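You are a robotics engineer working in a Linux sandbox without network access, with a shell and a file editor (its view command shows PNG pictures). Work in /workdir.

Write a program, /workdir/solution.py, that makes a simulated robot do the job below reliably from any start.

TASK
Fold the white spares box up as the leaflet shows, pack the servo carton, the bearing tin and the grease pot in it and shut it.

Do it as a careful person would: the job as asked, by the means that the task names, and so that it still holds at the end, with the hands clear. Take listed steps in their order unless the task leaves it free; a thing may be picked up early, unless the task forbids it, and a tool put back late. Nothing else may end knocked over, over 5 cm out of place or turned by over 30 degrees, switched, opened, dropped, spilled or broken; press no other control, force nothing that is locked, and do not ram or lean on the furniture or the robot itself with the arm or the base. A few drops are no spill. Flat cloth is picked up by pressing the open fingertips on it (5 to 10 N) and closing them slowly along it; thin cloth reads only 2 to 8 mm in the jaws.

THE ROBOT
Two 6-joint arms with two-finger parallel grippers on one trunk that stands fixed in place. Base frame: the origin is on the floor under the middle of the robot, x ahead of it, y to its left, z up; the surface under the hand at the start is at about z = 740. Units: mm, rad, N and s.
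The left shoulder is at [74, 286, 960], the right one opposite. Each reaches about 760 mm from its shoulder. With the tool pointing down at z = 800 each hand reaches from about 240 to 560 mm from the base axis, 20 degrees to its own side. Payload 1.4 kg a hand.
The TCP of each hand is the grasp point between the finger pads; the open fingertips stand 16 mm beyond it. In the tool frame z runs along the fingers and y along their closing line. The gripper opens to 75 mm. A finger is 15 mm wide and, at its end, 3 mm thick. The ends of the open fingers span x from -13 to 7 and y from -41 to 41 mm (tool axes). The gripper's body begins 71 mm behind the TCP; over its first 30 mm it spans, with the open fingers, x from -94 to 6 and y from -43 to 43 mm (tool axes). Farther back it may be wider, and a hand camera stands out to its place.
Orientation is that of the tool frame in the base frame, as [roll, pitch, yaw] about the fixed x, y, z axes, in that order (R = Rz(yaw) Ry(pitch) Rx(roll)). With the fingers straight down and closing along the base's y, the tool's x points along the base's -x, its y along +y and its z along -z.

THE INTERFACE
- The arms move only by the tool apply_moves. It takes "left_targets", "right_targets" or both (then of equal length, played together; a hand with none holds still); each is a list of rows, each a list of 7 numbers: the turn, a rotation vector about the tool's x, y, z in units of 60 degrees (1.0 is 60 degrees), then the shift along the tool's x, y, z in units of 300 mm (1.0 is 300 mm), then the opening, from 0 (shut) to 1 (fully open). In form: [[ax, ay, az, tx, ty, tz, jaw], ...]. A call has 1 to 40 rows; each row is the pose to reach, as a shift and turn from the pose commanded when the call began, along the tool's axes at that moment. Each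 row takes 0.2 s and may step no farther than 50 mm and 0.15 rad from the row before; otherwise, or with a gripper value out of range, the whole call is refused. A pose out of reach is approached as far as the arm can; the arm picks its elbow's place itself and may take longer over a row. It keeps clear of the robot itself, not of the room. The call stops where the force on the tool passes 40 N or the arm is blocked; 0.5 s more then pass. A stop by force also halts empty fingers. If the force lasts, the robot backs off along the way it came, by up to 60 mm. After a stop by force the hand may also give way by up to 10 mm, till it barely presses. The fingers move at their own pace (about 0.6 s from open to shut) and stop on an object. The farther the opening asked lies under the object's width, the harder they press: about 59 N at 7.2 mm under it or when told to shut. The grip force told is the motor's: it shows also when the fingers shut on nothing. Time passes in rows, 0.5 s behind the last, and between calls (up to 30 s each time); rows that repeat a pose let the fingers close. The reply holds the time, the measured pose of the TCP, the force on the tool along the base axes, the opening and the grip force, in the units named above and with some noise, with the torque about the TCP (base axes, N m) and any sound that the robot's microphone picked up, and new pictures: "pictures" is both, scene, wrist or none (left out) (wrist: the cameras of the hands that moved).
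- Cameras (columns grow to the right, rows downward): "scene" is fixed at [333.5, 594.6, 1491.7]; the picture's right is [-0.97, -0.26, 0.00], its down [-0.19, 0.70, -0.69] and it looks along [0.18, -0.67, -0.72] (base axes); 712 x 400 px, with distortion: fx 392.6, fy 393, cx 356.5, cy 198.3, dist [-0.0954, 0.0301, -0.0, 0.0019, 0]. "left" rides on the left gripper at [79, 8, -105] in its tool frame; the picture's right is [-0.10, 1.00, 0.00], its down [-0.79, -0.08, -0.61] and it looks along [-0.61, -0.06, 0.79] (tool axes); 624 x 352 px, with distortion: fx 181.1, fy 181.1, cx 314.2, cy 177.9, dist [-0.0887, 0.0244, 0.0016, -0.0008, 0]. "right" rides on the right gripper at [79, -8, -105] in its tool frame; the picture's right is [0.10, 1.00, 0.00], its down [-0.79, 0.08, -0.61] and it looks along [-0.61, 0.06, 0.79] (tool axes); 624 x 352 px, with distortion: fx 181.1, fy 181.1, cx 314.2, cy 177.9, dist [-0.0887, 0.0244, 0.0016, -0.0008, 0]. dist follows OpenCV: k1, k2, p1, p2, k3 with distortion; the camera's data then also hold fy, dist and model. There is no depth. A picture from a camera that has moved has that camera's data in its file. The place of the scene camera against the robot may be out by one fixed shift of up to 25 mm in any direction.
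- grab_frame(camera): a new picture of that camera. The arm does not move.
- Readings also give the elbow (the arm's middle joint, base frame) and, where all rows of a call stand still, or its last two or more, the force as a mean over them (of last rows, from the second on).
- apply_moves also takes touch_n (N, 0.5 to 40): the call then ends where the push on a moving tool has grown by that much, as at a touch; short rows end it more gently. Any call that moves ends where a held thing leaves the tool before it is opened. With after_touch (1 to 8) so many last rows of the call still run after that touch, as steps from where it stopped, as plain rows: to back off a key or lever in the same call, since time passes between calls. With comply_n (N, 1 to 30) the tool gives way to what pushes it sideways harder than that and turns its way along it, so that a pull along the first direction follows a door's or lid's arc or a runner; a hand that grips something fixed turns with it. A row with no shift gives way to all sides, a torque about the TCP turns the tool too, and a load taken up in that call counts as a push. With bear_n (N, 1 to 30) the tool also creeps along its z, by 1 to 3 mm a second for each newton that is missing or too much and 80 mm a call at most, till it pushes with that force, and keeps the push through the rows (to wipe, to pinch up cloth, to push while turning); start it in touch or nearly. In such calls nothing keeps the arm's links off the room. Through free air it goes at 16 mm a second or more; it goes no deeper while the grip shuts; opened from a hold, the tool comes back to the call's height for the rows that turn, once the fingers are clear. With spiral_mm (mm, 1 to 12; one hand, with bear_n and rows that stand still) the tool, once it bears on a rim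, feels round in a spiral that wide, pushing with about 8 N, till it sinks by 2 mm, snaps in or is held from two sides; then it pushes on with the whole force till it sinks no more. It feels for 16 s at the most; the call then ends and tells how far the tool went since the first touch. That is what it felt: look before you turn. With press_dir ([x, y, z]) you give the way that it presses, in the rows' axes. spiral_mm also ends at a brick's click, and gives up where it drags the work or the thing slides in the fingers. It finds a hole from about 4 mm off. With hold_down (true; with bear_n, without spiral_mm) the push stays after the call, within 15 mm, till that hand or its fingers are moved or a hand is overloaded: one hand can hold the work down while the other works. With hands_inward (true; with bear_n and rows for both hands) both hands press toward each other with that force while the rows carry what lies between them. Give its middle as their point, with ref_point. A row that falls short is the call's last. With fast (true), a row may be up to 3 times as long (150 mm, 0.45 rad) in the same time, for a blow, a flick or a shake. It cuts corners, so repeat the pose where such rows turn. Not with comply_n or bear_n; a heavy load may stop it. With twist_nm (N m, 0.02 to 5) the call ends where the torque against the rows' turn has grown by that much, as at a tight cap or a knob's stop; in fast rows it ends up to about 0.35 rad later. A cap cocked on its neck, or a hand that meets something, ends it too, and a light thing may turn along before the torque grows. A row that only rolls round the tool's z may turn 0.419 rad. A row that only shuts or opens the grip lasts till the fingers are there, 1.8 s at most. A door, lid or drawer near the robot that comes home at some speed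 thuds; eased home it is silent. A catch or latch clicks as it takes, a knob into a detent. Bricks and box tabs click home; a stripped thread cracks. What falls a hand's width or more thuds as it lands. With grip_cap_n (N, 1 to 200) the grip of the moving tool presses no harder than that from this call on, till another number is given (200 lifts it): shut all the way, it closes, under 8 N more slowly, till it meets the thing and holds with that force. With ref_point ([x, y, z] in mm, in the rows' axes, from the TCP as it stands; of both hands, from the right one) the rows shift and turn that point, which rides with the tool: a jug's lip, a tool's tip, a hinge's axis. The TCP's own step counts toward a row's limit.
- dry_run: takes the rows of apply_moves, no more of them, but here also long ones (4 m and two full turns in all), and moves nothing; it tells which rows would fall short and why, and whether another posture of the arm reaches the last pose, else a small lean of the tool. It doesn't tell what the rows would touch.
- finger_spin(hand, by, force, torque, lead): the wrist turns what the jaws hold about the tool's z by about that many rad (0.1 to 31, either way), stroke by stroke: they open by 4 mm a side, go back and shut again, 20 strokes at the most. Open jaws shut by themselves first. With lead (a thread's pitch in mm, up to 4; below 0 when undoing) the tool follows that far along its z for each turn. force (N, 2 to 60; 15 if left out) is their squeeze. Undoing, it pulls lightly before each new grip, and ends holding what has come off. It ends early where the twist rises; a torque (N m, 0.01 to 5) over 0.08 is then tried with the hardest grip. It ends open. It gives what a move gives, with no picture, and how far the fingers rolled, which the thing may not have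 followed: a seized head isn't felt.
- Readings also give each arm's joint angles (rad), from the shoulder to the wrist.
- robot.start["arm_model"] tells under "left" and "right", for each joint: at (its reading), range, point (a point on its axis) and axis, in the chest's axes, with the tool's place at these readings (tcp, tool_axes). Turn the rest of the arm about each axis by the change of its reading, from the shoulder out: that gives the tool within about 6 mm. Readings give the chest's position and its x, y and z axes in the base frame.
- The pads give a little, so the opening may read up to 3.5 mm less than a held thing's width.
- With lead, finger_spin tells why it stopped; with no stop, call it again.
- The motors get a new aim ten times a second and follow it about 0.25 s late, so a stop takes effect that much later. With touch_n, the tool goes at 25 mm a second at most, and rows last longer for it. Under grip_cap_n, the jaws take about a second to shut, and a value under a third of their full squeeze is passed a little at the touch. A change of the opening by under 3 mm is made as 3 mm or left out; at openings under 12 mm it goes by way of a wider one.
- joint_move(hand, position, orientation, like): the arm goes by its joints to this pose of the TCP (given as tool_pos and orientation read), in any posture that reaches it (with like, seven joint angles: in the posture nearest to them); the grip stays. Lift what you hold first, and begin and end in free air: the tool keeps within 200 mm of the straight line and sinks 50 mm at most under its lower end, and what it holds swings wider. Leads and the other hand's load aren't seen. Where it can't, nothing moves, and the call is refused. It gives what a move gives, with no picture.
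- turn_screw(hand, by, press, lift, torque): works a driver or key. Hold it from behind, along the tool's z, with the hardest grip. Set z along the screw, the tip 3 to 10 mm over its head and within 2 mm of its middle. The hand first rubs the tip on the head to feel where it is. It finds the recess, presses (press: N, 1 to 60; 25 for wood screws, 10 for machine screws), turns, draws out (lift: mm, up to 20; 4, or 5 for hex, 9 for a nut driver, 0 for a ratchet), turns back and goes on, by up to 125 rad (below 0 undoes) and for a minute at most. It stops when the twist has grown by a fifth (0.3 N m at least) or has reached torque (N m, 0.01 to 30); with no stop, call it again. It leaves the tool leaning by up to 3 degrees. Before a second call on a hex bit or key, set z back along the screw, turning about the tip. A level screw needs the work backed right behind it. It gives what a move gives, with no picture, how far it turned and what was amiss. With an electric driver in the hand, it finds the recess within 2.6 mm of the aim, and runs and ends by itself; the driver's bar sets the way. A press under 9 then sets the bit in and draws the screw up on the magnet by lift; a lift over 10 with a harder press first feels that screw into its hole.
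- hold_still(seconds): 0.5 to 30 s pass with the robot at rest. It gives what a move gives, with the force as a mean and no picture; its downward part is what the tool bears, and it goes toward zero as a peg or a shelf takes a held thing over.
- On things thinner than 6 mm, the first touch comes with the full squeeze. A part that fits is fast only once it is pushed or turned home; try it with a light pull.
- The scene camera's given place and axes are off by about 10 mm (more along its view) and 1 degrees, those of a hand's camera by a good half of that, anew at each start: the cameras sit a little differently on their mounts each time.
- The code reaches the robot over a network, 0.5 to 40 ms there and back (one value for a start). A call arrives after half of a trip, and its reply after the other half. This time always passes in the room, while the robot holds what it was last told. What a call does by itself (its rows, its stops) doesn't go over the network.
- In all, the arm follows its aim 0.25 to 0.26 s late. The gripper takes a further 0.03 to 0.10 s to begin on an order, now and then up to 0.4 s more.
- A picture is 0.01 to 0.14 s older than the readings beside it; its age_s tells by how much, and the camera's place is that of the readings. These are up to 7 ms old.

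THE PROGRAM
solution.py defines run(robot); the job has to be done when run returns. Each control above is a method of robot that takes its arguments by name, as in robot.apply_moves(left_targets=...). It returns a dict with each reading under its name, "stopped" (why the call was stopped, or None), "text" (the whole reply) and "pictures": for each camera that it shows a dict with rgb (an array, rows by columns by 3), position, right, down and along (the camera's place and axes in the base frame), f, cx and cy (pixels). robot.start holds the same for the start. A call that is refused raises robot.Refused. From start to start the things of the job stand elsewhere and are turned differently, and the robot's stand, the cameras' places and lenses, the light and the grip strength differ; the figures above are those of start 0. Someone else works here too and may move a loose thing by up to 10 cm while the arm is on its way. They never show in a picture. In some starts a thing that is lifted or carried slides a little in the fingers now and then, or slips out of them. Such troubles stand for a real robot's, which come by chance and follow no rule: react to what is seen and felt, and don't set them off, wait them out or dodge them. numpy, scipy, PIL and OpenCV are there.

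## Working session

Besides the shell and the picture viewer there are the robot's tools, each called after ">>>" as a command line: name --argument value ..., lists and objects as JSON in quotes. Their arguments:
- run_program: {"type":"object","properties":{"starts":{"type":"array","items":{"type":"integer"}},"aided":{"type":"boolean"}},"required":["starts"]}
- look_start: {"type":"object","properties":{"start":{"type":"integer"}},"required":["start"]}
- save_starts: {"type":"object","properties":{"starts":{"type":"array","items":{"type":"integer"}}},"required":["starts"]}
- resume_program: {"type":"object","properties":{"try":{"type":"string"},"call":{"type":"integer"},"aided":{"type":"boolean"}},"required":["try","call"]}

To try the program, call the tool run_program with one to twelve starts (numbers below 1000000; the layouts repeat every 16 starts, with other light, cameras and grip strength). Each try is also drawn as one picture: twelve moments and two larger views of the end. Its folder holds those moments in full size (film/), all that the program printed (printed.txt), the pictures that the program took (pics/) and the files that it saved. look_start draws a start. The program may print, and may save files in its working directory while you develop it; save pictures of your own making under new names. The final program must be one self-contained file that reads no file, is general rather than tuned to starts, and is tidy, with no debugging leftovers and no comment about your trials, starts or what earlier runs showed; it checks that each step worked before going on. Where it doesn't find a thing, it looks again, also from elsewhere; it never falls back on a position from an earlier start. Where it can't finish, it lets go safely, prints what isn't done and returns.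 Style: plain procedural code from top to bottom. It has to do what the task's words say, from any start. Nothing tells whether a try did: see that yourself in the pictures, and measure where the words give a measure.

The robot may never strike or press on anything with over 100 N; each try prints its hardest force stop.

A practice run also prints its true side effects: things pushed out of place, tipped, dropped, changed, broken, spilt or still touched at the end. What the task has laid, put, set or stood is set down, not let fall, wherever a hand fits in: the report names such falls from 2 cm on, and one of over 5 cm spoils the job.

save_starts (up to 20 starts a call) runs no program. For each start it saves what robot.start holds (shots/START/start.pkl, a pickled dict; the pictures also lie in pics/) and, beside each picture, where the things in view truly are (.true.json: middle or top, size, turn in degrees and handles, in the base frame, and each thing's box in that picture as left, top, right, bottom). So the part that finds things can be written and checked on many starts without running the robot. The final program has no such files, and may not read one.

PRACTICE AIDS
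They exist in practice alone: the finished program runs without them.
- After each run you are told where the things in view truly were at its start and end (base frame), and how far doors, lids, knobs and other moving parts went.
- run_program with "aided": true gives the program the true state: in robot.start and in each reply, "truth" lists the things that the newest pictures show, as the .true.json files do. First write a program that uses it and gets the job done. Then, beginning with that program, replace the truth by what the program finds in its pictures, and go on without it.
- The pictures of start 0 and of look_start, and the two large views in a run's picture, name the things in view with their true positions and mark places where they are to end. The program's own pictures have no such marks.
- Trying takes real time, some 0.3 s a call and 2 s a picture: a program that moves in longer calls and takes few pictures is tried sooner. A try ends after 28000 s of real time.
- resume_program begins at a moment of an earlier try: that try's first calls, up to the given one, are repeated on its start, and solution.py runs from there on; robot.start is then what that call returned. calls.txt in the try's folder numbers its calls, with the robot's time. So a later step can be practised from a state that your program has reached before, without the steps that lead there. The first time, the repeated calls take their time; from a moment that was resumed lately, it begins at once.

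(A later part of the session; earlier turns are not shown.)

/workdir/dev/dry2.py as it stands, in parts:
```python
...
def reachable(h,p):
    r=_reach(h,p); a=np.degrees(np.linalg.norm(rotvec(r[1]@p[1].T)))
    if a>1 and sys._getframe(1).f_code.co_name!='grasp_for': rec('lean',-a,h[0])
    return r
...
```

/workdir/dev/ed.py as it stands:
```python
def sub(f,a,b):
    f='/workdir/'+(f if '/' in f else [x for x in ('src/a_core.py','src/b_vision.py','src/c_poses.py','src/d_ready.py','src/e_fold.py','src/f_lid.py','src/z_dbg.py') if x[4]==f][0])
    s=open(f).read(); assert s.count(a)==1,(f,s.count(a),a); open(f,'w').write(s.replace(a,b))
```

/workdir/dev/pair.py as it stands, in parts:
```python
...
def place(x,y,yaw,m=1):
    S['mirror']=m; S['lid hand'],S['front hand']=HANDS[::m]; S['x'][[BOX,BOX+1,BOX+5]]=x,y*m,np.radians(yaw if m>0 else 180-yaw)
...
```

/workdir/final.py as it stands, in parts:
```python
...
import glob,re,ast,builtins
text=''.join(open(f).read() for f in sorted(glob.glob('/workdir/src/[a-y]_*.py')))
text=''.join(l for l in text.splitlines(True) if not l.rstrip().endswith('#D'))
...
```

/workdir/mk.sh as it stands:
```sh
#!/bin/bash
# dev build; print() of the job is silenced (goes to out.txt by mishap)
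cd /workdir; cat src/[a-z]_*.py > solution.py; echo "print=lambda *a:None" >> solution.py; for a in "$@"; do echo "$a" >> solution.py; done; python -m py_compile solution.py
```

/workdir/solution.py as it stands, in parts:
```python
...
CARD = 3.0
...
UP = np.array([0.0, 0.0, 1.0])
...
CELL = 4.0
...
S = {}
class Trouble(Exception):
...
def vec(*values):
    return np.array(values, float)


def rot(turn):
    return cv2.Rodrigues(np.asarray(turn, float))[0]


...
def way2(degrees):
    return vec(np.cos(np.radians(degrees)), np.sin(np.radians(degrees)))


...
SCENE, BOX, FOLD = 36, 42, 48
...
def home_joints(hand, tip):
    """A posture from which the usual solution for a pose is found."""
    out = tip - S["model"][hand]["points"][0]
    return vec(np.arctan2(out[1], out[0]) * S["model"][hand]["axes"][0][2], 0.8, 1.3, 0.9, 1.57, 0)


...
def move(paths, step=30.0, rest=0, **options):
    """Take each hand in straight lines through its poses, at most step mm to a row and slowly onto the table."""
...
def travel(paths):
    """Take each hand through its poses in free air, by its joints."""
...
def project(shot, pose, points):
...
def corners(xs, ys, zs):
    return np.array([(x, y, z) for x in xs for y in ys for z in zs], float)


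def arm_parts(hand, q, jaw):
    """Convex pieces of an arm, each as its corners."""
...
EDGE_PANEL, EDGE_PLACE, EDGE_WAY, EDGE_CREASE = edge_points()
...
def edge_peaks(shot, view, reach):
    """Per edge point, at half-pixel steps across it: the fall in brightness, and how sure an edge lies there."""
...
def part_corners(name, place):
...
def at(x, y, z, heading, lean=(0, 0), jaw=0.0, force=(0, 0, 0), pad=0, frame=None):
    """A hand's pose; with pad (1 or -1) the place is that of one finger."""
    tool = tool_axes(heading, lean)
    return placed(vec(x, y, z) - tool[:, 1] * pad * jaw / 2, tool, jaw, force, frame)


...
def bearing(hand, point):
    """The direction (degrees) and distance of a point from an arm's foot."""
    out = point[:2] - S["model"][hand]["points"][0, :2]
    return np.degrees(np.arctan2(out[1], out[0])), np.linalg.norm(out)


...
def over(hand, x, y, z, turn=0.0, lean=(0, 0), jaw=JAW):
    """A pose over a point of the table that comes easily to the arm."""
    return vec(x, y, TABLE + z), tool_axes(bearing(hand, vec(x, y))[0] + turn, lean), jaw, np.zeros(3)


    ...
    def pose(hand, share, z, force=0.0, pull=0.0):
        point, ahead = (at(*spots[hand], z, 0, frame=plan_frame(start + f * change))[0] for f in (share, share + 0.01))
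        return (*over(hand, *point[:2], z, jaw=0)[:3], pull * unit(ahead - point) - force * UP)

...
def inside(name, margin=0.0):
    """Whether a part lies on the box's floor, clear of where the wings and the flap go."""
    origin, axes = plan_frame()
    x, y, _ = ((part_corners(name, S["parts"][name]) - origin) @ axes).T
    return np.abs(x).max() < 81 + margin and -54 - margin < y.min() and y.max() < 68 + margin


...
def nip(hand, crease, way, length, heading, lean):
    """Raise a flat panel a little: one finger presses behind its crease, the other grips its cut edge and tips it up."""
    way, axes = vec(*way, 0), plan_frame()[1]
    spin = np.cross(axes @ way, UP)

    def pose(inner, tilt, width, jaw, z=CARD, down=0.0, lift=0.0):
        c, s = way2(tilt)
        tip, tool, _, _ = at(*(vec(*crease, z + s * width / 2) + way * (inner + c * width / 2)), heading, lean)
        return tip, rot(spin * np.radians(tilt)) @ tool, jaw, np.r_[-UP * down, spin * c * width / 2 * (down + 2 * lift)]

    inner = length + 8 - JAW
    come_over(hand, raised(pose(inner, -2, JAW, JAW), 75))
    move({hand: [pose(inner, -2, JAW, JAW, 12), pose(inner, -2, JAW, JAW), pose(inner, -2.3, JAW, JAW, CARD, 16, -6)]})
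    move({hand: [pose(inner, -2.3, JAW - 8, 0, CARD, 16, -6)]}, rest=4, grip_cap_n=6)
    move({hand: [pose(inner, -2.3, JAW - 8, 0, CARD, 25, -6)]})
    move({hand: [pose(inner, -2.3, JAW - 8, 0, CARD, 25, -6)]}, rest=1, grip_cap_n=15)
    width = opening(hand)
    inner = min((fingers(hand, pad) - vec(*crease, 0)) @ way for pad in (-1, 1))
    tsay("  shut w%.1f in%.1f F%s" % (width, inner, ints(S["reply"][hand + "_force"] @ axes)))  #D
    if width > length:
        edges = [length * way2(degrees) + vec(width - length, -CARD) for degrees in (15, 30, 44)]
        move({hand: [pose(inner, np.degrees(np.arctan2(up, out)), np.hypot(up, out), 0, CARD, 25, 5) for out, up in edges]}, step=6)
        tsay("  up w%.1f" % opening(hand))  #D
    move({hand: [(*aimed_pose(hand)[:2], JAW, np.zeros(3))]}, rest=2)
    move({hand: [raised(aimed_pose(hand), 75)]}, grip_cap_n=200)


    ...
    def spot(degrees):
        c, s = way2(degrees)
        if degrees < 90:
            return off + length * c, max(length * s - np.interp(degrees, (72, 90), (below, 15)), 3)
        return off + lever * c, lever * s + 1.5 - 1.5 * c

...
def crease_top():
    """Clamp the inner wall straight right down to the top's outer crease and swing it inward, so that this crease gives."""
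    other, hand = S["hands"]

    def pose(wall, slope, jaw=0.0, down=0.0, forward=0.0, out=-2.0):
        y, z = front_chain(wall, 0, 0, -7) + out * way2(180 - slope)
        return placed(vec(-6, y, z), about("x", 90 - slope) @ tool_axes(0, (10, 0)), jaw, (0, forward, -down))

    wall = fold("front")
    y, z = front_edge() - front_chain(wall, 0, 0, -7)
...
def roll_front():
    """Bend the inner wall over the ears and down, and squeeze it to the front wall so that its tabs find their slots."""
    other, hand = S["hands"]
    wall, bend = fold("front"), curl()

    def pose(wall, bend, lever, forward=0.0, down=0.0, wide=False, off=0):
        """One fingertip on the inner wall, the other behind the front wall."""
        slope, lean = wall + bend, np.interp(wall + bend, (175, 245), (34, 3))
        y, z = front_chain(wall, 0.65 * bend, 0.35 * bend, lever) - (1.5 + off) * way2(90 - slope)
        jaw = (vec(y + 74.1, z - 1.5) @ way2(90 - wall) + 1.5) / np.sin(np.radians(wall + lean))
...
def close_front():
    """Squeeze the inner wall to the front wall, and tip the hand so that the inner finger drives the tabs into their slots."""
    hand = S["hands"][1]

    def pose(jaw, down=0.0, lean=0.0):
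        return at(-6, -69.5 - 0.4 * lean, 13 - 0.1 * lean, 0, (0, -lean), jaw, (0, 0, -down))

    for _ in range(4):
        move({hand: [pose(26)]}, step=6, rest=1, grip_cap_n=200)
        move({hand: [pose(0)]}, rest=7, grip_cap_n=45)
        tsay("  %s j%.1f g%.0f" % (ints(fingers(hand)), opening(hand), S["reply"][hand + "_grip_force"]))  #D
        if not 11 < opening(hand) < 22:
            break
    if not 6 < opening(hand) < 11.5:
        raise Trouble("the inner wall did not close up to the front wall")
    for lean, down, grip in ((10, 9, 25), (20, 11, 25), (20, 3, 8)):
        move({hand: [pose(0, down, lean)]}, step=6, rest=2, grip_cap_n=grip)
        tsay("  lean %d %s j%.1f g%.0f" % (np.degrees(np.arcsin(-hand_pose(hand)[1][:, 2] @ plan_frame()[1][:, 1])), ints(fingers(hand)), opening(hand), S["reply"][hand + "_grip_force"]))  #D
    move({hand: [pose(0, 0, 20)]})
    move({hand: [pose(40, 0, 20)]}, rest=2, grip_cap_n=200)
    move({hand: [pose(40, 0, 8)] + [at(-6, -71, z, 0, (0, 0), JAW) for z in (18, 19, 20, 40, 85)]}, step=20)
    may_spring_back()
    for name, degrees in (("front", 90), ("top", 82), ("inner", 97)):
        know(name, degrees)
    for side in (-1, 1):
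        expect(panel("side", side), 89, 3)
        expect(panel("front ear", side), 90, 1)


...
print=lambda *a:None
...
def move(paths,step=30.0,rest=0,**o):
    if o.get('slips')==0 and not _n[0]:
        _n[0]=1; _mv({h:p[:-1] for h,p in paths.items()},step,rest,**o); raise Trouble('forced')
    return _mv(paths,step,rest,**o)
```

>>> run_program --starts '[3,6,7]' --aided true

```text
start 3: the program ran to its end; ended at 150 s after 116 calls; force stops 0; side effects: none; picture: runs/072_start3/film.png
truly, at the start (base frame, mm): white spares box middle [337.0, 188.0, 741.0], turned -174.0 degrees; servo carton middle [273.0, -190.0, 750.0], turned -175.0 degrees; white spares box inside top [337.0, 186.0, 743.0], turned -174.0 degrees; bearing tin middle [467.0, -204.0, 749.0], turned 70.0 degrees; grease pot middle [190.0, -85.0, 750.0], turned 11.0 degrees; white spares box lid flap middle [369.0, -94.0, 741.0], turned to 0.0 degrees (shut 90.0, open 0.0); white spares box right lid wing middle [253.0, -20.0, 741.0], turned to 0.0 degrees (shut 90.0, open 0.0); white spares box lid middle [358.0, -5.0, 741.0], turned to 0.0 degrees (shut 90.0, open 0.0); white spares box back wall middle [348.0, 89.0, 741.0], turned to -0.0 degrees (shut 90.0, open 0.0); white spares box right side middle [220.0, 175.0, 741.0], turned to 0.0 degrees (shut 90.0, open 0.0); white spares box right back ear middle [231.0, 76.0, 741.0], turned to 0.0 degrees (shut 90.0, open 0.0); white spares box front wall middle [325.0, 287.0, 741.0], turned to -0.0 degrees (shut 90.0, open 0.0); white spares box right front ear middle [209.0, 274.0, 741.0], turned to -0.0 degrees (shut 90.0, open 0.0); white spares box left side middle [453.0, 201.0, 741.0], turned to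 0.0 degrees (shut 90.0, open 0.0); white spares box left lid wing middle [464.0, 4.0, 741.0], turned to 0.0 degrees (shut 90.0, open 0.0); white spares box wall top middle [322.0, 316.0, 741.0], turned to -0.0 degrees (shut 90.0, open 0.0)
truly, at the end (base frame, mm): white spares box middle [337.0, -16.0, 742.0], turned 161.0 degrees; servo carton middle [386.0, -376.0, 750.0], turned 166.0 degrees; white spares box inside top [337.0, -18.0, 743.0], turned 161.0 degrees; bearing tin middle [520.0, -266.0, 749.0], turned 62.0 degrees; grease pot middle [451.0, -336.0, 750.0], turned 6.0 degrees; white spares box inner wall middle [389.0, 132.0, 742.0], turned to 0.3 degrees (shut 90.0, open 0.0); white spares box wall top middle [380.0, 105.0, 742.0], turned to 0.4 degrees (shut 90.0, open 0.0); white spares box lid middle [273.0, -199.0, 741.0], turned to 0.0 degrees (shut 90.0, open 0.0); white spares box back wall middle [305.0, -110.0, 742.0], turned to -0.0 degrees (shut 90.0, open 0.0); white spares box front wall middle [370.0, 78.0, 742.0], turned to -0.1 degrees (shut 90.0, open 0.0); white spares box right lid wing middle [172.0, -167.0, 742.0], turned to 0.4 degrees (shut 90.0, open 0.0); white spares box right back ear middle [194.0, -71.0, 742.0], turned to 0.1 degrees (shut 90.0, open 0.0); white spares box right front ear middle [260.0, 117.0, 742.0], turned to 0.1 degrees (shut 90.0, open 0.0); white spares box lid flap middle [244.0, -284.0, 742.0], turned to 0.3 degrees (shut 90.0, open 0.0); white spares box left lid wing middle [373.0, -237.0, 742.0], turned to 0.2 degrees (shut 90.0, open 0.0); white spares box left back ear middle [415.0, -148.0, 742.0], turned to 0.2 degrees (shut 90.0, open 0.0)
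truly, parts that move: white spares box lid flap turns from 90 (shut) to 0 (open) degrees: 0 at the start, 0 to 0.3 on the way, 0.3 at the end; white spares box right lid wing turns from 90 (shut) to 0 (open) degrees: 0 at the start, 0 to 0.4 on the way, 0.4 at the end; white spares box lid turns from 90 (shut) to 0 (open) degrees: 0 at the start, 0 to 0 on the way, 0 at the end; white spares box back wall turns from 90 (shut) to 0 (open) degrees: -0 at the start, -0 to -0 on the way, -0 at the end; white spares box right side turns from 90 (shut) to 0 (open) degrees: 0 at the start, 0 to 0.1 on the way, 0.1 at the end; white spares box right back ear turns from 90 (shut) to 0 (open) degrees: 0 at the start, 0 to 0.1 on the way, 0.1 at the end; white spares box front wall turns from 90 (shut) to 0 (open) degrees: -0 at the start, -0.1 to -0 on the way, -0.1 at the end; white spares box right front ear turns from 90 (shut) to 0 (open) degrees: -0 at the start, -0 to 0.1 on the way, 0.1 at the end

start 6: the program ran to its end; ended at 200 s after 139 calls; force stops 0; side effects: none; picture: runs/072_start6/film.png
truly, at the start (base frame, mm): white spares box middle [469.0, 227.0, 741.0], turned 27.0 degrees; servo carton middle [378.0, -34.0, 750.0], turned 97.0 degrees; white spares box inside top [469.0, 229.0, 743.0], turned 27.0 degrees; bearing tin middle [579.0, -124.0, 749.0], turned -90.0 degrees; grease pot middle [514.0, -204.0, 750.0], turned -162.0 degrees; white spares box left side middle [365.0, 175.0, 741.0], turned to 0.0 degrees (shut 90.0, open 0.0); white spares box left back ear middle [320.0, 264.0, 741.0], turned to 0.0 degrees (shut 90.0, open 0.0); white spares box left front ear middle [410.0, 85.0, 741.0], turned to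 -0.0 degrees (shut 90.0, open 0.0); white spares box left lid wing middle [286.0, 356.0, 741.0], turned to 0.0 degrees (shut 90.0, open 0.0); white spares box back wall middle [425.0, 316.0, 741.0], turned to -0.0 degrees (shut 90.0, open 0.0); white spares box front wall middle [514.0, 138.0, 741.0], turned to -0.0 degrees (shut 90.0, open 0.0); white spares box wall top middle [527.0, 112.0, 741.0], turned to -0.0 degrees (shut 90.0, open 0.0); white spares box inner wall middle [540.0, 87.0, 741.0], turned to -0.0 degrees (shut 90.0, open 0.0); white spares box lid middle [382.0, 401.0, 741.0], turned to 0.0 degrees (shut 90.0, open 0.0); white spares box right side middle [574.0, 280.0, 741.0], turned to 0.0 degrees (shut 90.0, open 0.0); white spares box right back ear middle [529.0, 368.0, 741.0], turned to 0.0 degrees (shut 90.0, open 0.0)
truly, at the end (base frame, mm): white spares box middle [378.0, 28.0, 742.0], turned 19.0 degrees; servo carton middle [368.0, -312.0, 750.0], turned -3.0 degrees; white spares box inside top [377.0, 29.0, 743.0], turned 19.0 degrees; bearing tin middle [462.0, -313.0, 749.0], turned -110.0 degrees; grease pot middle [526.0, -264.0, 750.0], turned -166.0 degrees; white spares box inner wall middle [430.0, -120.0, 742.0], turned to 0.1 degrees (shut 90.0, open 0.0); white spares box wall top middle [420.0, -94.0, 742.0], turned to -0.1 degrees (shut 90.0, open 0.0); white spares box lid middle [313.0, 211.0, 741.0], turned to 0.0 degrees (shut 90.0, open 0.0); white spares box back wall middle [344.0, 122.0, 742.0], turned to -0.0 degrees (shut 90.0, open 0.0); white spares box front wall middle [411.0, -66.0, 742.0], turned to -0.0 degrees (shut 90.0, open 0.0); white spares box left lid wing middle [212.0, 179.0, 742.0], turned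 to 0.4 degrees (shut 90.0, open 0.0); white spares box left back ear middle [234.0, 82.0, 742.0], turned to 0.1 degrees (shut 90.0, open 0.0); white spares box left front ear middle [300.0, -105.0, 742.0], turned to 0.0 degrees (shut 90.0, open 0.0); white spares box lid flap middle [283.0, 296.0, 742.0], turned to 0.3 degrees (shut 90.0, open 0.0); white spares box right lid wing middle [412.0, 249.0, 742.0], turned to 0.2 degrees (shut 90.0, open 0.0); white spares box right back ear middle [455.0, 160.0, 742.0], turned to 0.1 degrees (shut 90.0, open 0.0)
truly, parts that move: white spares box left side turns from 90 (shut) to 0 (open) degrees: 0 at the start, 0 to 0 on the way, 0 at the end; white spares box left back ear turns from 90 (shut) to 0 (open) degrees: 0 at the start, 0 to 0.1 on the way, 0.1 at the end; white spares box left front ear turns from 90 (shut) to 0 (open) degrees: -0 at the start, -0 to -0 on the way, 0 at the end; white spares box left lid wing turns from 90 (shut) to 0 (open) degrees: 0 at the start, 0 to 0.4 on the way, 0.4 at the end; white spares box back wall turns from 90 (shut) to 0 (open) degrees: -0 at the start, -0 to -0 on the way, -0 at the end; white spares box front wall turns from 90 (shut) to 0 (open) degrees: -0 at the start, -0 to -0 on the way, -0 at the end; white spares box wall top turns from 90 (shut) to 0 (open) degrees: -0 at the start, -0.1 to -0 on the way, -0.1 at the end; white spares box inner wall turns from 90 (shut) to 0 (open) degrees: -0 at the start, -0 to 0.1 on the way, 0.1 at the end

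start 7: the program ran to its end; ended at 188 s after 139 calls; force stops 0; side effects: none; picture: runs/072_start7/film.png
truly, at the start (base frame, mm): white spares box middle [290.0, 185.0, 741.0], turned -12.0 degrees; servo carton middle [476.0, -71.0, 750.0], turned 76.0 degrees; white spares box inside top [291.0, 187.0, 743.0], turned -12.0 degrees; bearing tin middle [482.0, -259.0, 749.0], turned 123.0 degrees; grease pot middle [361.0, -94.0, 750.0], turned -64.0 degrees; white spares box right side middle [405.0, 160.0, 741.0], turned to 0.0 degrees (shut 90.0, open 0.0); white spares box right back ear middle [425.0, 258.0, 741.0], turned to 0.0 degrees (shut 90.0, open 0.0); white spares box back wall middle [311.0, 283.0, 741.0], turned to -0.0 degrees (shut 90.0, open 0.0); white spares box right front ear middle [384.0, 63.0, 741.0], turned to -0.0 degrees (shut 90.0, open 0.0); white spares box front wall middle [269.0, 88.0, 741.0], turned to -0.0 degrees (shut 90.0, open 0.0); white spares box wall top middle [263.0, 59.0, 741.0], turned to -0.0 degrees (shut 90.0, open 0.0); white spares box left side middle [176.0, 210.0, 741.0], turned to -0.0 degrees (shut 90.0, open 0.0); white spares box inner wall middle [257.0, 32.0, 741.0], turned to -0.0 degrees (shut 90.0, open 0.0); white spares box right lid wing middle [436.0, 356.0, 741.0], turned to 0.0 degrees (shut 90.0, open 0.0); white spares box lid middle [331.0, 375.0, 741.0], turned to 0.0 degrees (shut 90.0, open 0.0); white spares box left back ear middle [197.0, 307.0, 741.0], turned to 0.0 degrees (shut 90.0, open 0.0)
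truly, at the end (base frame, mm): white spares box middle [382.0, 28.0, 742.0], turned 16.0 degrees; servo carton middle [546.0, -262.0, 750.0], turned 3.0 degrees; white spares box inside top [382.0, 30.0, 743.0], turned 16.0 degrees; bearing tin middle [474.0, -312.0, 749.0], turned 117.0 degrees; grease pot middle [378.0, -313.0, 750.0], turned -102.0 degrees; white spares box inner wall middle [426.0, -123.0, 742.0], turned to 0.1 degrees (shut 90.0, open 0.0); white spares box lid middle [327.0, 214.0, 741.0], turned to -0.0 degrees (shut 90.0, open 0.0); white spares box wall top middle [418.0, -95.0, 742.0], turned to -0.1 degrees (shut 90.0, open 0.0); white spares box back wall middle [354.0, 124.0, 741.0], turned to 0.0 degrees (shut 90.0, open 0.0); white spares box front wall middle [410.0, -68.0, 742.0], turned to 0.0 degrees (shut 90.0, open 0.0); white spares box left lid wing middle [225.0, 187.0, 742.0], turned to 0.2 degrees (shut 90.0, open 0.0); white spares box left back ear middle [242.0, 90.0, 742.0], turned to 0.0 degrees (shut 90.0, open 0.0); white spares box left front ear middle [298.0, -101.0, 742.0], turned to 0.0 degrees (shut 90.0, open 0.0); white spares box lid flap middle [302.0, 301.0, 742.0], turned to 0.2 degrees (shut 90.0, open 0.0); white spares box right lid wing middle [429.0, 247.0, 742.0], turned to 0.2 degrees (shut 90.0, open 0.0); white spares box right back ear middle [466.0, 156.0, 742.0], turned to 0.1 degrees (shut 90.0, open 0.0)
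truly, parts that move: white spares box right side turns from 90 (shut) to 0 (open) degrees: 0 at the start, 0 to 0.2 on the way, 0.2 at the end; white spares box right back ear turns from 90 (shut) to 0 (open) degrees: 0 at the start, 0 to 0.1 on the way, 0.1 at the end; white spares box back wall turns from 90 (shut) to 0 (open) degrees: -0 at the start, -0 to -0 on the way, 0 at the end; white spares box right front ear turns from 90 (shut) to 0 (open) degrees: -0 at the start, -0 to -0 on the way, 0 at the end; white spares box front wall turns from 90 (shut) to 0 (open) degrees: -0 at the start, -0 to -0 on the way, 0 at the end; white spares box wall top turns from 90 (shut) to 0 (open) degrees: -0 at the start, -0.1 to -0 on the way, -0.1 at the end; white spares box left side turns from 90 (shut) to 0 (open) degrees: -0 at the start, -0 to -0 on the way, 0 at the end; white spares box inner wall turns from 90 (shut) to 0 (open) degrees: -0 at the start, -0 to 0.1 on the way, 0.1 at the end
```

```bash
cd /workdir; for s in 3 6 7; do grep -h "plan\|TROUBLE" runs/072_start$s/out.txt | cut -c1-150; done; for s in 51 54 55; do grep -h "^plan" runs/071_start$s/out.txt; done
./final.py >/dev/null; cp solution.py /tmp/before.py
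cat > /tmp/wrap.py <<'E'
import glob,io,tokenize,re
LIM=120
docs={'Raise a flat panel a little: one finger presses behind its crease, the other grips its cut edge and tips it up.':'Raise a flat panel a little: one finger presses behind its crease, the other tips up its cut edge.',
'Clamp the inner wall straight right down to the top\'s outer crease and swing it inward, so that this crease gives.':'Clamp the inner wall right down to the top\'s outer crease and swing it inward, so that this crease gives.',
'Bend the inner wall over the ears and down, and squeeze it to the front wall so that its tabs find their slots.':'Bend the inner wall over the ears and down, and close it up to the front wall.',
'Squeeze the inner wall to the front wall, and tip the hand so that the inner finger drives the tabs into their slots.':'Squeeze the inner wall to the front wall, and tip the hand to drive the tabs into their slots.'}
def split(line):
    # break after a comma (or before for/if) at the shallowest bracket depth that fits
    stack=[]; best=None; instr=None
    for i,c in enumerate(line):
        if instr:
            if c==instr: instr=None
            continue
        if c in '"\'': instr=c
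        elif c in '([{': stack.append(i)
        elif c in ')]}':
            if stack: stack.pop()
        elif stack and c==' ' and (line[i-1]==',' or re.match(r' (for|if) ',line[i:])):
            rest=' '*(stack[-1]+1)+line[i+1:]
            if i<=LIM and len(rest)<=LIM:
                score=(-len(stack),line[i-1]!=',',-abs(i-95))
                if best is None or score>best[0]: best=(score,line[:i]+'\n'+rest)
    return best and best[1]
for f in sorted(glob.glob('/workdir/src/[a-y]_*.py')):
    t=open(f).read()
    for a,b in docs.items(): t=t.replace(a,b)
    out=[]
    for l in t.split('\n'):
        if len(l)>LIM and not l.endswith('#D'):
            n=split(l)
            if n: l=n; print(n)
            else: print('LEFT',f[-10:],l)
        out.append(l)
    open(f,'w').write('\n'.join(out))
E
cp -r src /tmp/src_before; python /tmp/wrap.py
```

```text
plan 183,504 ['326,-30,160', '361,-30,160', '364,60,180', '364,0,270']
TROUBLE something was in the way of the bearing tin [('put_aside', 1377), ('carry_part', 1350)] | box=337,188,-174,0
plan 237,600 ['385,30,20', '396,30,20', '385,-60,0', '367,0,-90']
TROUBLE something was in the way of the grease pot [('put_aside', 1377), ('carry_part', 1350)] | box=469,227,27,0
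plan 131,612 ['385,30,20', '396,30,20', '385,-60,0', '367,0,-90']
TROUBLE something was in the way of the bearing tin [('put_aside', 1377), ('carry_part', 1350)] | box=290,185,-12,0
plan 186,520 ['342,-30,160', '377,-30,160', '380,60,180', '367,0,270']
plan 231,592 ['385,30,20', '396,30,20', '385,-60,0', '367,0,-90']
plan 133,608 ['385,30,20', '396,30,20', '385,-60,0', '367,0,-90']
            slight = not reply["stopped"] and max(map(float, re.findall(r"short by ([\d.]+) mm", str(short))),
                                                  default=9) < 3
    points = origins[panel] + np.einsum("nij,nj->ni", turn,
                                        EDGE_PLACE[chosen] + np.outer(np.sign(height), UP * CARD / 2))
LEFT _vision.py             "falls": cut & (rim | flat), "weights": np.minimum(1.0, np.linalg.norm(along, axis=1) * 1.25) * np.where(cut, 1, 0.3)}
    free = PLACE + [FOLD + i for i in range(len(CREASES))
                    if cov[FOLD + i, FOLD + i] > 0.03 ** 2 and panels[CARRIES[i]].any()]
        scores.append(sum(evidence(shot, outline(shot, x, panels, pose, chain), 0, blur).sum()
                          for shot, pose in zip(masked, poses)))
        fall, peaks = (np.vstack(part)
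                       for part in zip(*[edge_peaks(shot, view, limit + 1) for shot, view in zip(shots, views)]))
LEFT _vision.py         score = peaks * (1 + np.clip(fall, 0, 1)) * (1 - 0.4 * (offsets / reach[:, None]) ** 2) * (np.abs(offsets) <= reach[:, None])
        offsets = offsets[best] + np.clip(0.25 * (before - after) / np.minimum(before - 2 * peak + after, -1e-6),
                                          -0.25, 0.25)
        cv2.fillPoly(shape, [np.round(((points[:, :2] - place[:2])[:, ::-1] / CELL + 90) * 16).astype(np.int32)],
                     1, shift=4)
    _, labels, stats, middles = cv2.connectedComponentsWithStats(cv2.morphologyEx(colour,
                                                                                  cv2.MORPH_CLOSE, np.ones((9, 9))))
    spots, hidden = project(shot, pose, grid), cv2.dilate(np.pad(shot["robot"][1:-1, 1:-1], 1, constant_values=1),
                                                          np.ones((5, 5)))
            return ((project(shot, pose,
                             part_corners(name, place)) @ ways.T).max(0) - (tips * ways).sum(1) - 0.5)[clear] * scale
    move({hand: [pose(hand, f, low[hand], 6, 3.5) for f in (0.03, 0.25, 0.5, 0.75, 1.05)] for hand in HANDS},
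         step=14, rest=1)
            pose = reachable("right", over("right", x, y, 4 + CARD * boxed, turn,
                                           -lean * way2(ahead + turn), width + (14 if boxed else 22)))
            spots = (pose[0] + corners((5, -8, -20, -40)[:3 + boxed], (-pose[2] / 2 - 3, pose[2] / 2 + 3),
                                       (0,)) @ pose[1].T)[:, :2]
    past_lid = [over(hand, S["x"][BOX], S["x"][BOX + 1] - 170,
                     height + 40)] * (S["stage"] == "turned" and not inside(name, 25))
    return point[0] > 320 - margin and reach < 485 + margin and np.linalg.norm(room - point[:2],
                                                                               axis=1).min() > 72 - margin
        return tip, rot(spin * np.radians(tilt)) @ tool, jaw, np.r_[-UP * down,
                                                                    spin * c * width / 2 * (down + 2 * lift)]
        move({hand: [pose(inner, np.degrees(np.arctan2(up, out)), np.hypot(up, out), 0, CARD, 25, 5)
                     for out, up in edges]}, step=6)
        angle = np.degrees(max(np.arccos(np.clip(out / length, -1, 1)) * (out > 0),
                               np.arctan2(z - 1.5, out) % (2 * np.pi)))
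          + [pose(spot(min(angle, 60))[0] + 8, spot(min(angle, 90))[1]),
             pose(edge + 8 if angle < 90 else off + 28, 80)]}, step=10)
        return at((hinge - lever * s) * side, (70.7 + lever * c) * end, z,
                  first + side * end * np.clip(1.25 * degrees, 0, 65),
        move({hand: [pose(angle, 0, 9, 38, pad=0)] * 3 + [pose(a, 0, 9, 38, pad=0) for a in np.linspace(angle, 52, 4)]},
             step=12, rest=1)
    return vec(-74.1, 1.5) + vec(-1,
                                 1) * (50.9 * way2(front) + 7 * way2(front + top) + length * way2(front + top + inner))
    move({hand: [at(-6, y - 22, max(z - 22, 3), 0, (0, 28)), at(-6, y + 2, max(z - 22, 3), 0, (0, 28), 0, (0, 1, 0))]},
         step=12)
    steer(hand, [pose(a, max(b, bend + 2), 23, forward, down, True) for a, b, forward, down in stations if a > wall],
          4, 1)
            return at((91.5 - 43 * s) * side, 70.7 + 43 * c, z, -90, (6 * side, -39), 0,
                      (-force * side * c, -force * s, 0))
            move({hand: [pose(angle - 35), pose(70, 0.3), pose(100, 1), pose(125, 1.6),
                         pose(150, 2.2), pose(168, 3.5)]}, step=10, rest=20)
    counts = {turn: np.cumprod([wrist_turn(hand, front_grip(x, 23, 5, turn, place=place)) < 102
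                                for place in places]).sum()
        return {h: [on_wing(side, *folds, max(wing[side], angle), jaw, 0,
                            (-side * inward * (angle / 90) ** 2, -0.4 * down, -down))
    move({h: [on_wing(side, 92, 62, 90, jaw, aside=jaw / 2 - 3) for jaw in (12, 24, 36, 48, 60)]
          for h, side in sides.items()}, rest=2)
    move({h: [on_wing(side, 92, 62, 90, 60, 24, aside=29), on_wing(side, 92, 62, 90, 60, 28, aside=58)]
          for h, side in sides.items()}, step=10)
```

```bash
cd /workdir/dev; cat > /tmp/e1.py <<'E'
from ed import sub
sub('a','''            slight = not reply["stopped"] and max(map(float, re.findall(r"short by ([\\d.]+) mm", str(short))),
                                                  default=9) < 3
''','''            misses = [float(miss) for miss in re.findall(r"short by ([\\d.]+) mm", str(short))]
            slight = not reply["stopped"] and max(misses, default=9) < 3
''')
sub('b','''    points = origins[panel] + np.einsum("nij,nj->ni", turn,
                                        EDGE_PLACE[chosen] + np.outer(np.sign(height), UP * CARD / 2))
''','''    facing = EDGE_PLACE[chosen] + np.outer(np.sign(height), UP * CARD / 2)
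    points = origins[panel] + np.einsum("nij,nj->ni", turn, facing)
''')
sub('b','''            "falls": cut & (rim | flat), "weights": np.minimum(1.0, np.linalg.norm(along, axis=1) * 1.25) * np.where(cut, 1, 0.3)}''','''            "weights": np.minimum(1.0, np.linalg.norm(along, axis=1) * 1.25) * np.where(cut, 1, 0.3),
            "falls": cut & (rim | flat)}''')
sub('b','''        fall, peaks = (np.vstack(part)
                       for part in zip(*[edge_peaks(shot, view, limit + 1) for shot, view in zip(shots, views)]))
''','''        profiles = [edge_peaks(shot, view, limit + 1) for shot, view in zip(shots, views)]
        fall, peaks = (np.vstack(part) for part in zip(*profiles))
''')
sub('b','''        score = peaks * (1 + np.clip(fall, 0, 1)) * (1 - 0.4 * (offsets / reach[:, None]) ** 2) * (np.abs(offsets) <= reach[:, None])
''','''        nearness = (1 - 0.4 * (offsets / reach[:, None]) ** 2) * (np.abs(offsets) <= reach[:, None])
        score = peaks * (1 + np.clip(fall, 0, 1)) * nearness
''')
sub('b','''        offsets = offsets[best] + np.clip(0.25 * (before - after) / np.minimum(before - 2 * peak + after, -1e-6),
                                          -0.25, 0.25)
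''','''        curve = np.minimum(before - 2 * peak + after, -1e-6)
        offsets = offsets[best] + np.clip(0.25 * (before - after) / curve, -0.25, 0.25)
''')
sub('b','''        cv2.fillPoly(shape, [np.round(((points[:, :2] - place[:2])[:, ::-1] / CELL + 90) * 16).astype(np.int32)],
                     1, shift=4)
''','''        cells = (points[:, :2] - place[:2])[:, ::-1] / CELL + 90
        cv2.fillPoly(shape, [np.round(cells * 16).astype(np.int32)], 1, shift=4)
''')
sub('b','''    _, labels, stats, middles = cv2.connectedComponentsWithStats(cv2.morphologyEx(colour,
                                                                                  cv2.MORPH_CLOSE, np.ones((9, 9))))
''','''    patches = cv2.morphologyEx(colour, cv2.MORPH_CLOSE, np.ones((9, 9)))
    _, labels, stats, middles = cv2.connectedComponentsWithStats(patches)
''')
sub('b','''    spots, hidden = project(shot, pose, grid), cv2.dilate(np.pad(shot["robot"][1:-1, 1:-1], 1, constant_values=1),
                                                          np.ones((5, 5)))
''','''    spots = project(shot, pose, grid)
    hidden = cv2.dilate(np.pad(shot["robot"][1:-1, 1:-1], 1, constant_values=1), np.ones((5, 5)))
''')
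sub('b','''            return ((project(shot, pose,
                             part_corners(name, place)) @ ways.T).max(0) - (tips * ways).sum(1) - 0.5)[clear] * scale
''','''            extent = (project(shot, pose, part_corners(name, place)) @ ways.T).max(0)
            return (extent - (tips * ways).sum(1) - 0.5)[clear] * scale
''')
sub('d','''            pose = reachable("right", over("right", x, y, 4 + CARD * boxed, turn,
                                           -lean * way2(ahead + turn), width + (14 if boxed else 22)))
''','''            pose = reachable("right", over("right", x, y, 4 + CARD * boxed, turn, -lean * way2(ahead + turn), jaw))
''')
sub('d','''    options = []
''','''    jaw, options = width + (14 if boxed else 22), []
''')
sub('d','''            spots = (pose[0] + corners((5, -8, -20, -40)[:3 + boxed], (-pose[2] / 2 - 3, pose[2] / 2 + 3),
                                       (0,)) @ pose[1].T)[:, :2]
''','''            pads = corners((5, -8, -20, -40)[:3 + boxed], (-jaw / 2 - 3, jaw / 2 + 3), (0,))
            spots = (pose[0] + pads @ pose[1].T)[:, :2]
''')
sub('d','''home_joints("right", pose[0]))
            solid = np.vstack(arm_parts("right", q, pose[2])[:5])''','''home_joints("right", pose[0]))
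            solid = np.vstack(arm_parts("right", q, jaw)[:5])''')
sub('d','''    past_lid = [over(hand, S["x"][BOX], S["x"][BOX + 1] - 170,
                     height + 40)] * (S["stage"] == "turned" and not inside(name, 25))
    if past_lid:
        travel({hand: past_lid})
''','''    past_lid = []
    if S["stage"] == "turned" and not inside(name, 25):
        past_lid = [over(hand, S["x"][BOX], S["x"][BOX + 1] - 170, height + 40)]
        travel({hand: past_lid})
''')
sub('d','''    reach = bearing("right", point)[1]
    return point[0] > 320 - margin and reach < 485 + margin and np.linalg.norm(room - point[:2],
                                                                               axis=1).min() > 72 - margin
''','''    reach, gap = bearing("right", point)[1], np.linalg.norm(room - point[:2], axis=1).min()
    return point[0] > 320 - margin and reach < 485 + margin and gap > 72 - margin
''')
sub('e','''        return tip, rot(spin * np.radians(tilt)) @ tool, jaw, np.r_[-UP * down,
                                                                    spin * c * width / 2 * (down + 2 * lift)]
''','''        load = np.r_[-UP * down, spin * c * width / 2 * (down + 2 * lift)]
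        return tip, rot(spin * np.radians(tilt)) @ tool, jaw, load
''')
sub('e','''    move({hand: [pose(*spot(a)) for a in (130, 90) if a < angle]
          + [pose(spot(min(angle, 60))[0] + 8, spot(min(angle, 90))[1]),
             pose(edge + 8 if angle < 90 else off + 28, 80)]}, step=10)
''','''    away = [pose(spot(min(angle, 60))[0] + 8, spot(min(angle, 90))[1]), pose(edge + 8 if angle < 90 else off + 28, 80)]
    move({hand: [pose(*spot(a)) for a in (130, 90) if a < angle] + away}, step=10)
''')
sub('e','''        return at((hinge - lever * s) * side, (70.7 + lever * c) * end, z,
                  first + side * end * np.clip(1.25 * degrees, 0, 65),
''','''        heading = first + side * end * np.clip(1.25 * degrees, 0, 65)
        return at((hinge - lever * s) * side, (70.7 + lever * c) * end, z, heading,
''')
sub('e','''    return vec(-74.1, 1.5) + vec(-1,
                                 1) * (50.9 * way2(front) + 7 * way2(front + top) + length * way2(front + top + inner))
''','''    out = 50.9 * way2(front) + 7 * way2(front + top) + length * way2(front + top + inner)
    return vec(-74.1, 1.5) + vec(-1, 1) * out
''')
E
PYTHONPATH=. python /tmp/e1.py; cd ..; ./final.py; diff <(python -c "import ast;print(ast.unparse(ast.parse(open('/tmp/before.py').read())))") <(python -c "import ast;print(ast.unparse(ast.parse(open('solution.py').read())))") | cut -c1-210; ./mk.sh; cd dev; timeout 500 python dry2.py 1 700 250 2>&1 | cut -c1-100 | grep -v obs | tr '\n' '|' | tr -s ' '
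```

```text
undefined set()
unused ['run'] twice set()
once []
2110 lines, longest 120 over120 0
271c271,272
<             slight = not reply['stopped'] and max(map(float, re.findall('short by ([\\d.]+) mm', str(short))), default=9) < 3
---
>             misses = [float(miss) for miss in re.findall('short by ([\\d.]+) mm', str(short))]
>             slight = not reply['stopped'] and max(misses, default=9) < 3
449c450,451
<     points = origins[panel] + np.einsum('nij,nj->ni', turn, EDGE_PLACE[chosen] + np.outer(np.sign(height), UP * CARD / 2))
---
>     facing = EDGE_PLACE[chosen] + np.outer(np.sign(height), UP * CARD / 2)
>     points = origins[panel] + np.einsum('nij,nj->ni', turn, facing)
464c466
<     view = {'panels': panel, 'points': points, 'pixels': pixels, 'normals': normals, 'gains': gains, 'falls': cut & (rim | flat), 'weights': np.minimum(1.0, np.linalg.norm(along, axis=1) * 1.25) * np.where(cu
---
>     view = {'panels': panel, 'points': points, 'pixels': pixels, 'normals': normals, 'gains': gains, 'weights': np.minimum(1.0, np.linalg.norm(along, axis=1) * 1.25) * np.where(cut, 1, 0.3), 'falls': cut & (r
556c558,559
<         fall, peaks = (np.vstack(part) for part in zip(*[edge_peaks(shot, view, limit + 1) for shot, view in zip(shots, views)]))
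---
>         profiles = [edge_peaks(shot, view, limit + 1) for shot, view in zip(shots, views)]
>         fall, peaks = (np.vstack(part) for part in zip(*profiles))
559c562,563
<         score = peaks * (1 + np.clip(fall, 0, 1)) * (1 - 0.4 * (offsets / reach[:, None]) ** 2) * (np.abs(offsets) <= reach[:, None])
---
>         nearness = (1 - 0.4 * (offsets / reach[:, None]) ** 2) * (np.abs(offsets) <= reach[:, None])
>         score = peaks * (1 + np.clip(fall, 0, 1)) * nearness
562c566,567
<         offsets = offsets[best] + np.clip(0.25 * (before - after) / np.minimum(before - 2 * peak + after, -1e-06), -0.25, 0.25)
---
>         curve = np.minimum(before - 2 * peak + after, -1e-06)
>         offsets = offsets[best] + np.clip(0.25 * (before - after) / curve, -0.25, 0.25)
642c647,648
<         cv2.fillPoly(shape, [np.round(((points[:, :2] - place[:2])[:, ::-1] / CELL + 90) * 16).astype(np.int32)], 1, shift=4)
---
>         cells = (points[:, :2] - place[:2])[:, ::-1] / CELL + 90
>         cv2.fillPoly(shape, [np.round(cells * 16).astype(np.int32)], 1, shift=4)
697c703,704
<     _, labels, stats, middles = cv2.connectedComponentsWithStats(cv2.morphologyEx(colour, cv2.MORPH_CLOSE, np.ones((9, 9))))
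---
>     patches = cv2.morphologyEx(colour, cv2.MORPH_CLOSE, np.ones((9, 9)))
>     _, labels, stats, middles = cv2.connectedComponentsWithStats(patches)
701c708,709
<     spots, hidden = (project(shot, pose, grid), cv2.dilate(np.pad(shot['robot'][1:-1, 1:-1], 1, constant_values=1), np.ones((5, 5))))
---
>     spots = project(shot, pose, grid)
>     hidden = cv2.dilate(np.pad(shot['robot'][1:-1, 1:-1], 1, constant_values=1), np.ones((5, 5)))
714c722,723
<             return ((project(shot, pose, part_corners(name, place)) @ ways.T).max(0) - (tips * ways).sum(1) - 0.5)[clear] * scale
---
>             extent = (project(shot, pose, part_corners(name, place)) @ ways.T).max(0)
>             return (extent - (tips * ways).sum(1) - 0.5)[clear] * scale
1088c1097
<     options = []
---
>     jaw, options = (width + (14 if boxed else 22), [])
1091c1100
<             pose = reachable('right', over('right', x, y, 4 + CARD * boxed, turn, -lean * way2(ahead + turn), width + (14 if boxed else 22)))
---
>             pose = reachable('right', over('right', x, y, 4 + CARD * boxed, turn, -lean * way2(ahead + turn), jaw))
1093c1102
<             solid = np.vstack(arm_parts('right', q, pose[2])[:5])
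---
>             solid = np.vstack(arm_parts('right', q, jaw)[:5])
1095c1104,1105
<             spots = (pose[0] + corners((5, -8, -20, -40)[:3 + boxed], (-pose[2] / 2 - 3, pose[2] / 2 + 3), (0,)) @ pose[1].T)[:, :2]
---
>             pads = corners((5, -8, -20, -40)[:3 + boxed], (-jaw / 2 - 3, jaw / 2 + 3), (0,))
>             spots = (pose[0] + pads @ pose[1].T)[:, :2]
1105,1106c1115,1117
<     past_lid = [over(hand, S['x'][BOX], S['x'][BOX + 1] - 170, height + 40)] * (S['stage'] == 'turned' and (not inside(name, 25)))
<     if past_lid:
---
>     past_lid = []
>     if S['stage'] == 'turned' and (not inside(name, 25)):
>         past_lid = [over(hand, S['x'][BOX], S['x'][BOX + 1] - 170, height + 40)]
1159,1160c1170,1171
<     reach = bearing('right', point)[1]
<     return point[0] > 320 - margin and reach < 485 + margin and (np.linalg.norm(room - point[:2], axis=1).min() > 72 - margin)
---
>     reach, gap = (bearing('right', point)[1], np.linalg.norm(room - point[:2], axis=1).min())
>     return point[0] > 320 - margin and reach < 485 + margin and (gap > 72 - margin)
1210c1221
<     """Raise a flat panel a little: one finger presses behind its crease, the other grips its cut edge and tips it up."""
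---
>     """Raise a flat panel a little: one finger presses behind its crease, the other tips up its cut edge."""
1217c1228,1229
<         return (tip, rot(spin * np.radians(tilt)) @ tool, jaw, np.r_[-UP * down, spin * c * width / 2 * (down + 2 * lift)])
---
>         load = np.r_[-UP * down, spin * c * width / 2 * (down + 2 * lift)]
>         return (tip, rot(spin * np.radians(tilt)) @ tool, jaw, load)
1274c1286,1287
<     move({hand: [pose(*spot(a)) for a in (130, 90) if a < angle] + [pose(spot(min(angle, 60))[0] + 8, spot(min(angle, 90))[1]), pose(edge + 8 if angle < 90 else off + 28, 80)]}, step=10)
---
>     away = [pose(spot(min(angle, 60))[0] + 8, spot(min(angle, 90))[1]), pose(edge + 8 if angle < 90 else off + 28, 80)]
>     move({hand: [pose(*spot(a)) for a in (130, 90) if a < angle] + away}, step=10)
1299c1312,1313
<         return at((hinge - lever * s) * side, (70.7 + lever * c) * end, z, first + side * end * np.clip(1.25 * degrees, 0, 65), (0, -8 * end), jaw, (-force * side * c, -force * end * s, 0), pad)
---
>         heading = first + side * end * np.clip(1.25 * degrees, 0, 65)
>         return at((hinge - lever * s) * side, (70.7 + lever * c) * end, z, heading, (0, -8 * end), jaw, (-force * side * c, -force * end * s, 0), pad)
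1335c1349,1350
<     return vec(-74.1, 1.5) + vec(-1, 1) * (50.9 * way2(front) + 7 * way2(front + top) + length * way2(front + top + inner))
---
>     out = 50.9 * way2(front) + 7 * way2(front + top) + length * way2(front + top + inner)
>     return vec(-74.1, 1.5) + vec(-1, 1) * out
1373c1388
<     """Clamp the inner wall straight right down to the top's outer crease and swing it inward, so that this crease gives."""
---
>     """Clamp the inner wall right down to the top's outer crease and swing it inward, so that this crease gives."""
1430c1445
<     """Bend the inner wall over the ears and down, and squeeze it to the front wall so that its tabs find their slots."""
---
>     """Bend the inner wall over the ears and down, and close it up to the front wall."""
1463c1478
<     """Squeeze the inner wall to the front wall, and tip the hand so that the inner finger drives the tabs into their slots."""
---
>     """Squeeze the inner wall to the front wall, and tip the hand to drive the tabs into their slots."""
pack TROUBLE the grease pot slipped out [('pack', 305), ('carry_part', 230), ('carry', 227)]|nip1 16s |side1 30s lean=-5(l@bend_over:57<fold_side:94)|nip-1 16s beam=21(C:rbox)|side-1 29s beam=24(C:rbox)|fnip 15s |ears1 36s arms=34(fback/body@fold_ear:127<fold_ears:146) beam=27(C:lbox)|ears-1 38s arms=35(body/fback@fold_ear:127<fold_ears:146) l:back ear+=-4(fback@hold:132<fold_e|front 21s |drag 9s lean=-1(r@drag_blank:110<chain:124)|drag2 9s lean=-1(r@lift_off:92<drag_blank:115)|fcrease 21s r:tab+=-5(fback@crease_top:227<chain:125) r:inner=-9(fback@crease_top:227<chain:125|right1 13s l:back ear+=0(fback@hold:132<right_side:251) lean=-23(r@right_side:256<chain:126)|right-1 14s l:back ear+=-6(fback@hold:132<right_side:251)|roll 35s l:back ear+=-3(fback@hold:132<roll_front:276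) r:inner=-15(fback@steer:146<roll_fron|pears 40s arms=36(fback/body@press_ears:385<chain:127)|slide 9s |raise1 25s |flatten 21s l:flap=-30(cyl@flatten_lid:63<chain:129) l:lid=-19(cyl@flatten_lid:62<chain:129) l:|flapnip 14s |flap 26s |raise2 27s |turn 11s |turn2 13s |pack 19s |tuck 45s arms=41(fback/j5@lift_by_wing:124<tuck_wings:159) lean=-9(l@hook:116<lift_by_wing:1|turn3 12s |tuck2 43s arms=39(C:j5/j5#3/4@lift_off:92<let_go:98)|push 22s l:lid=-10(fback@push_lid:228<chain:131) l:flap=-14(fback@push_lid:228<chain:131) l~|
```

```bash
cd /workdir
./mk.sh
```

```text
(no output)
```

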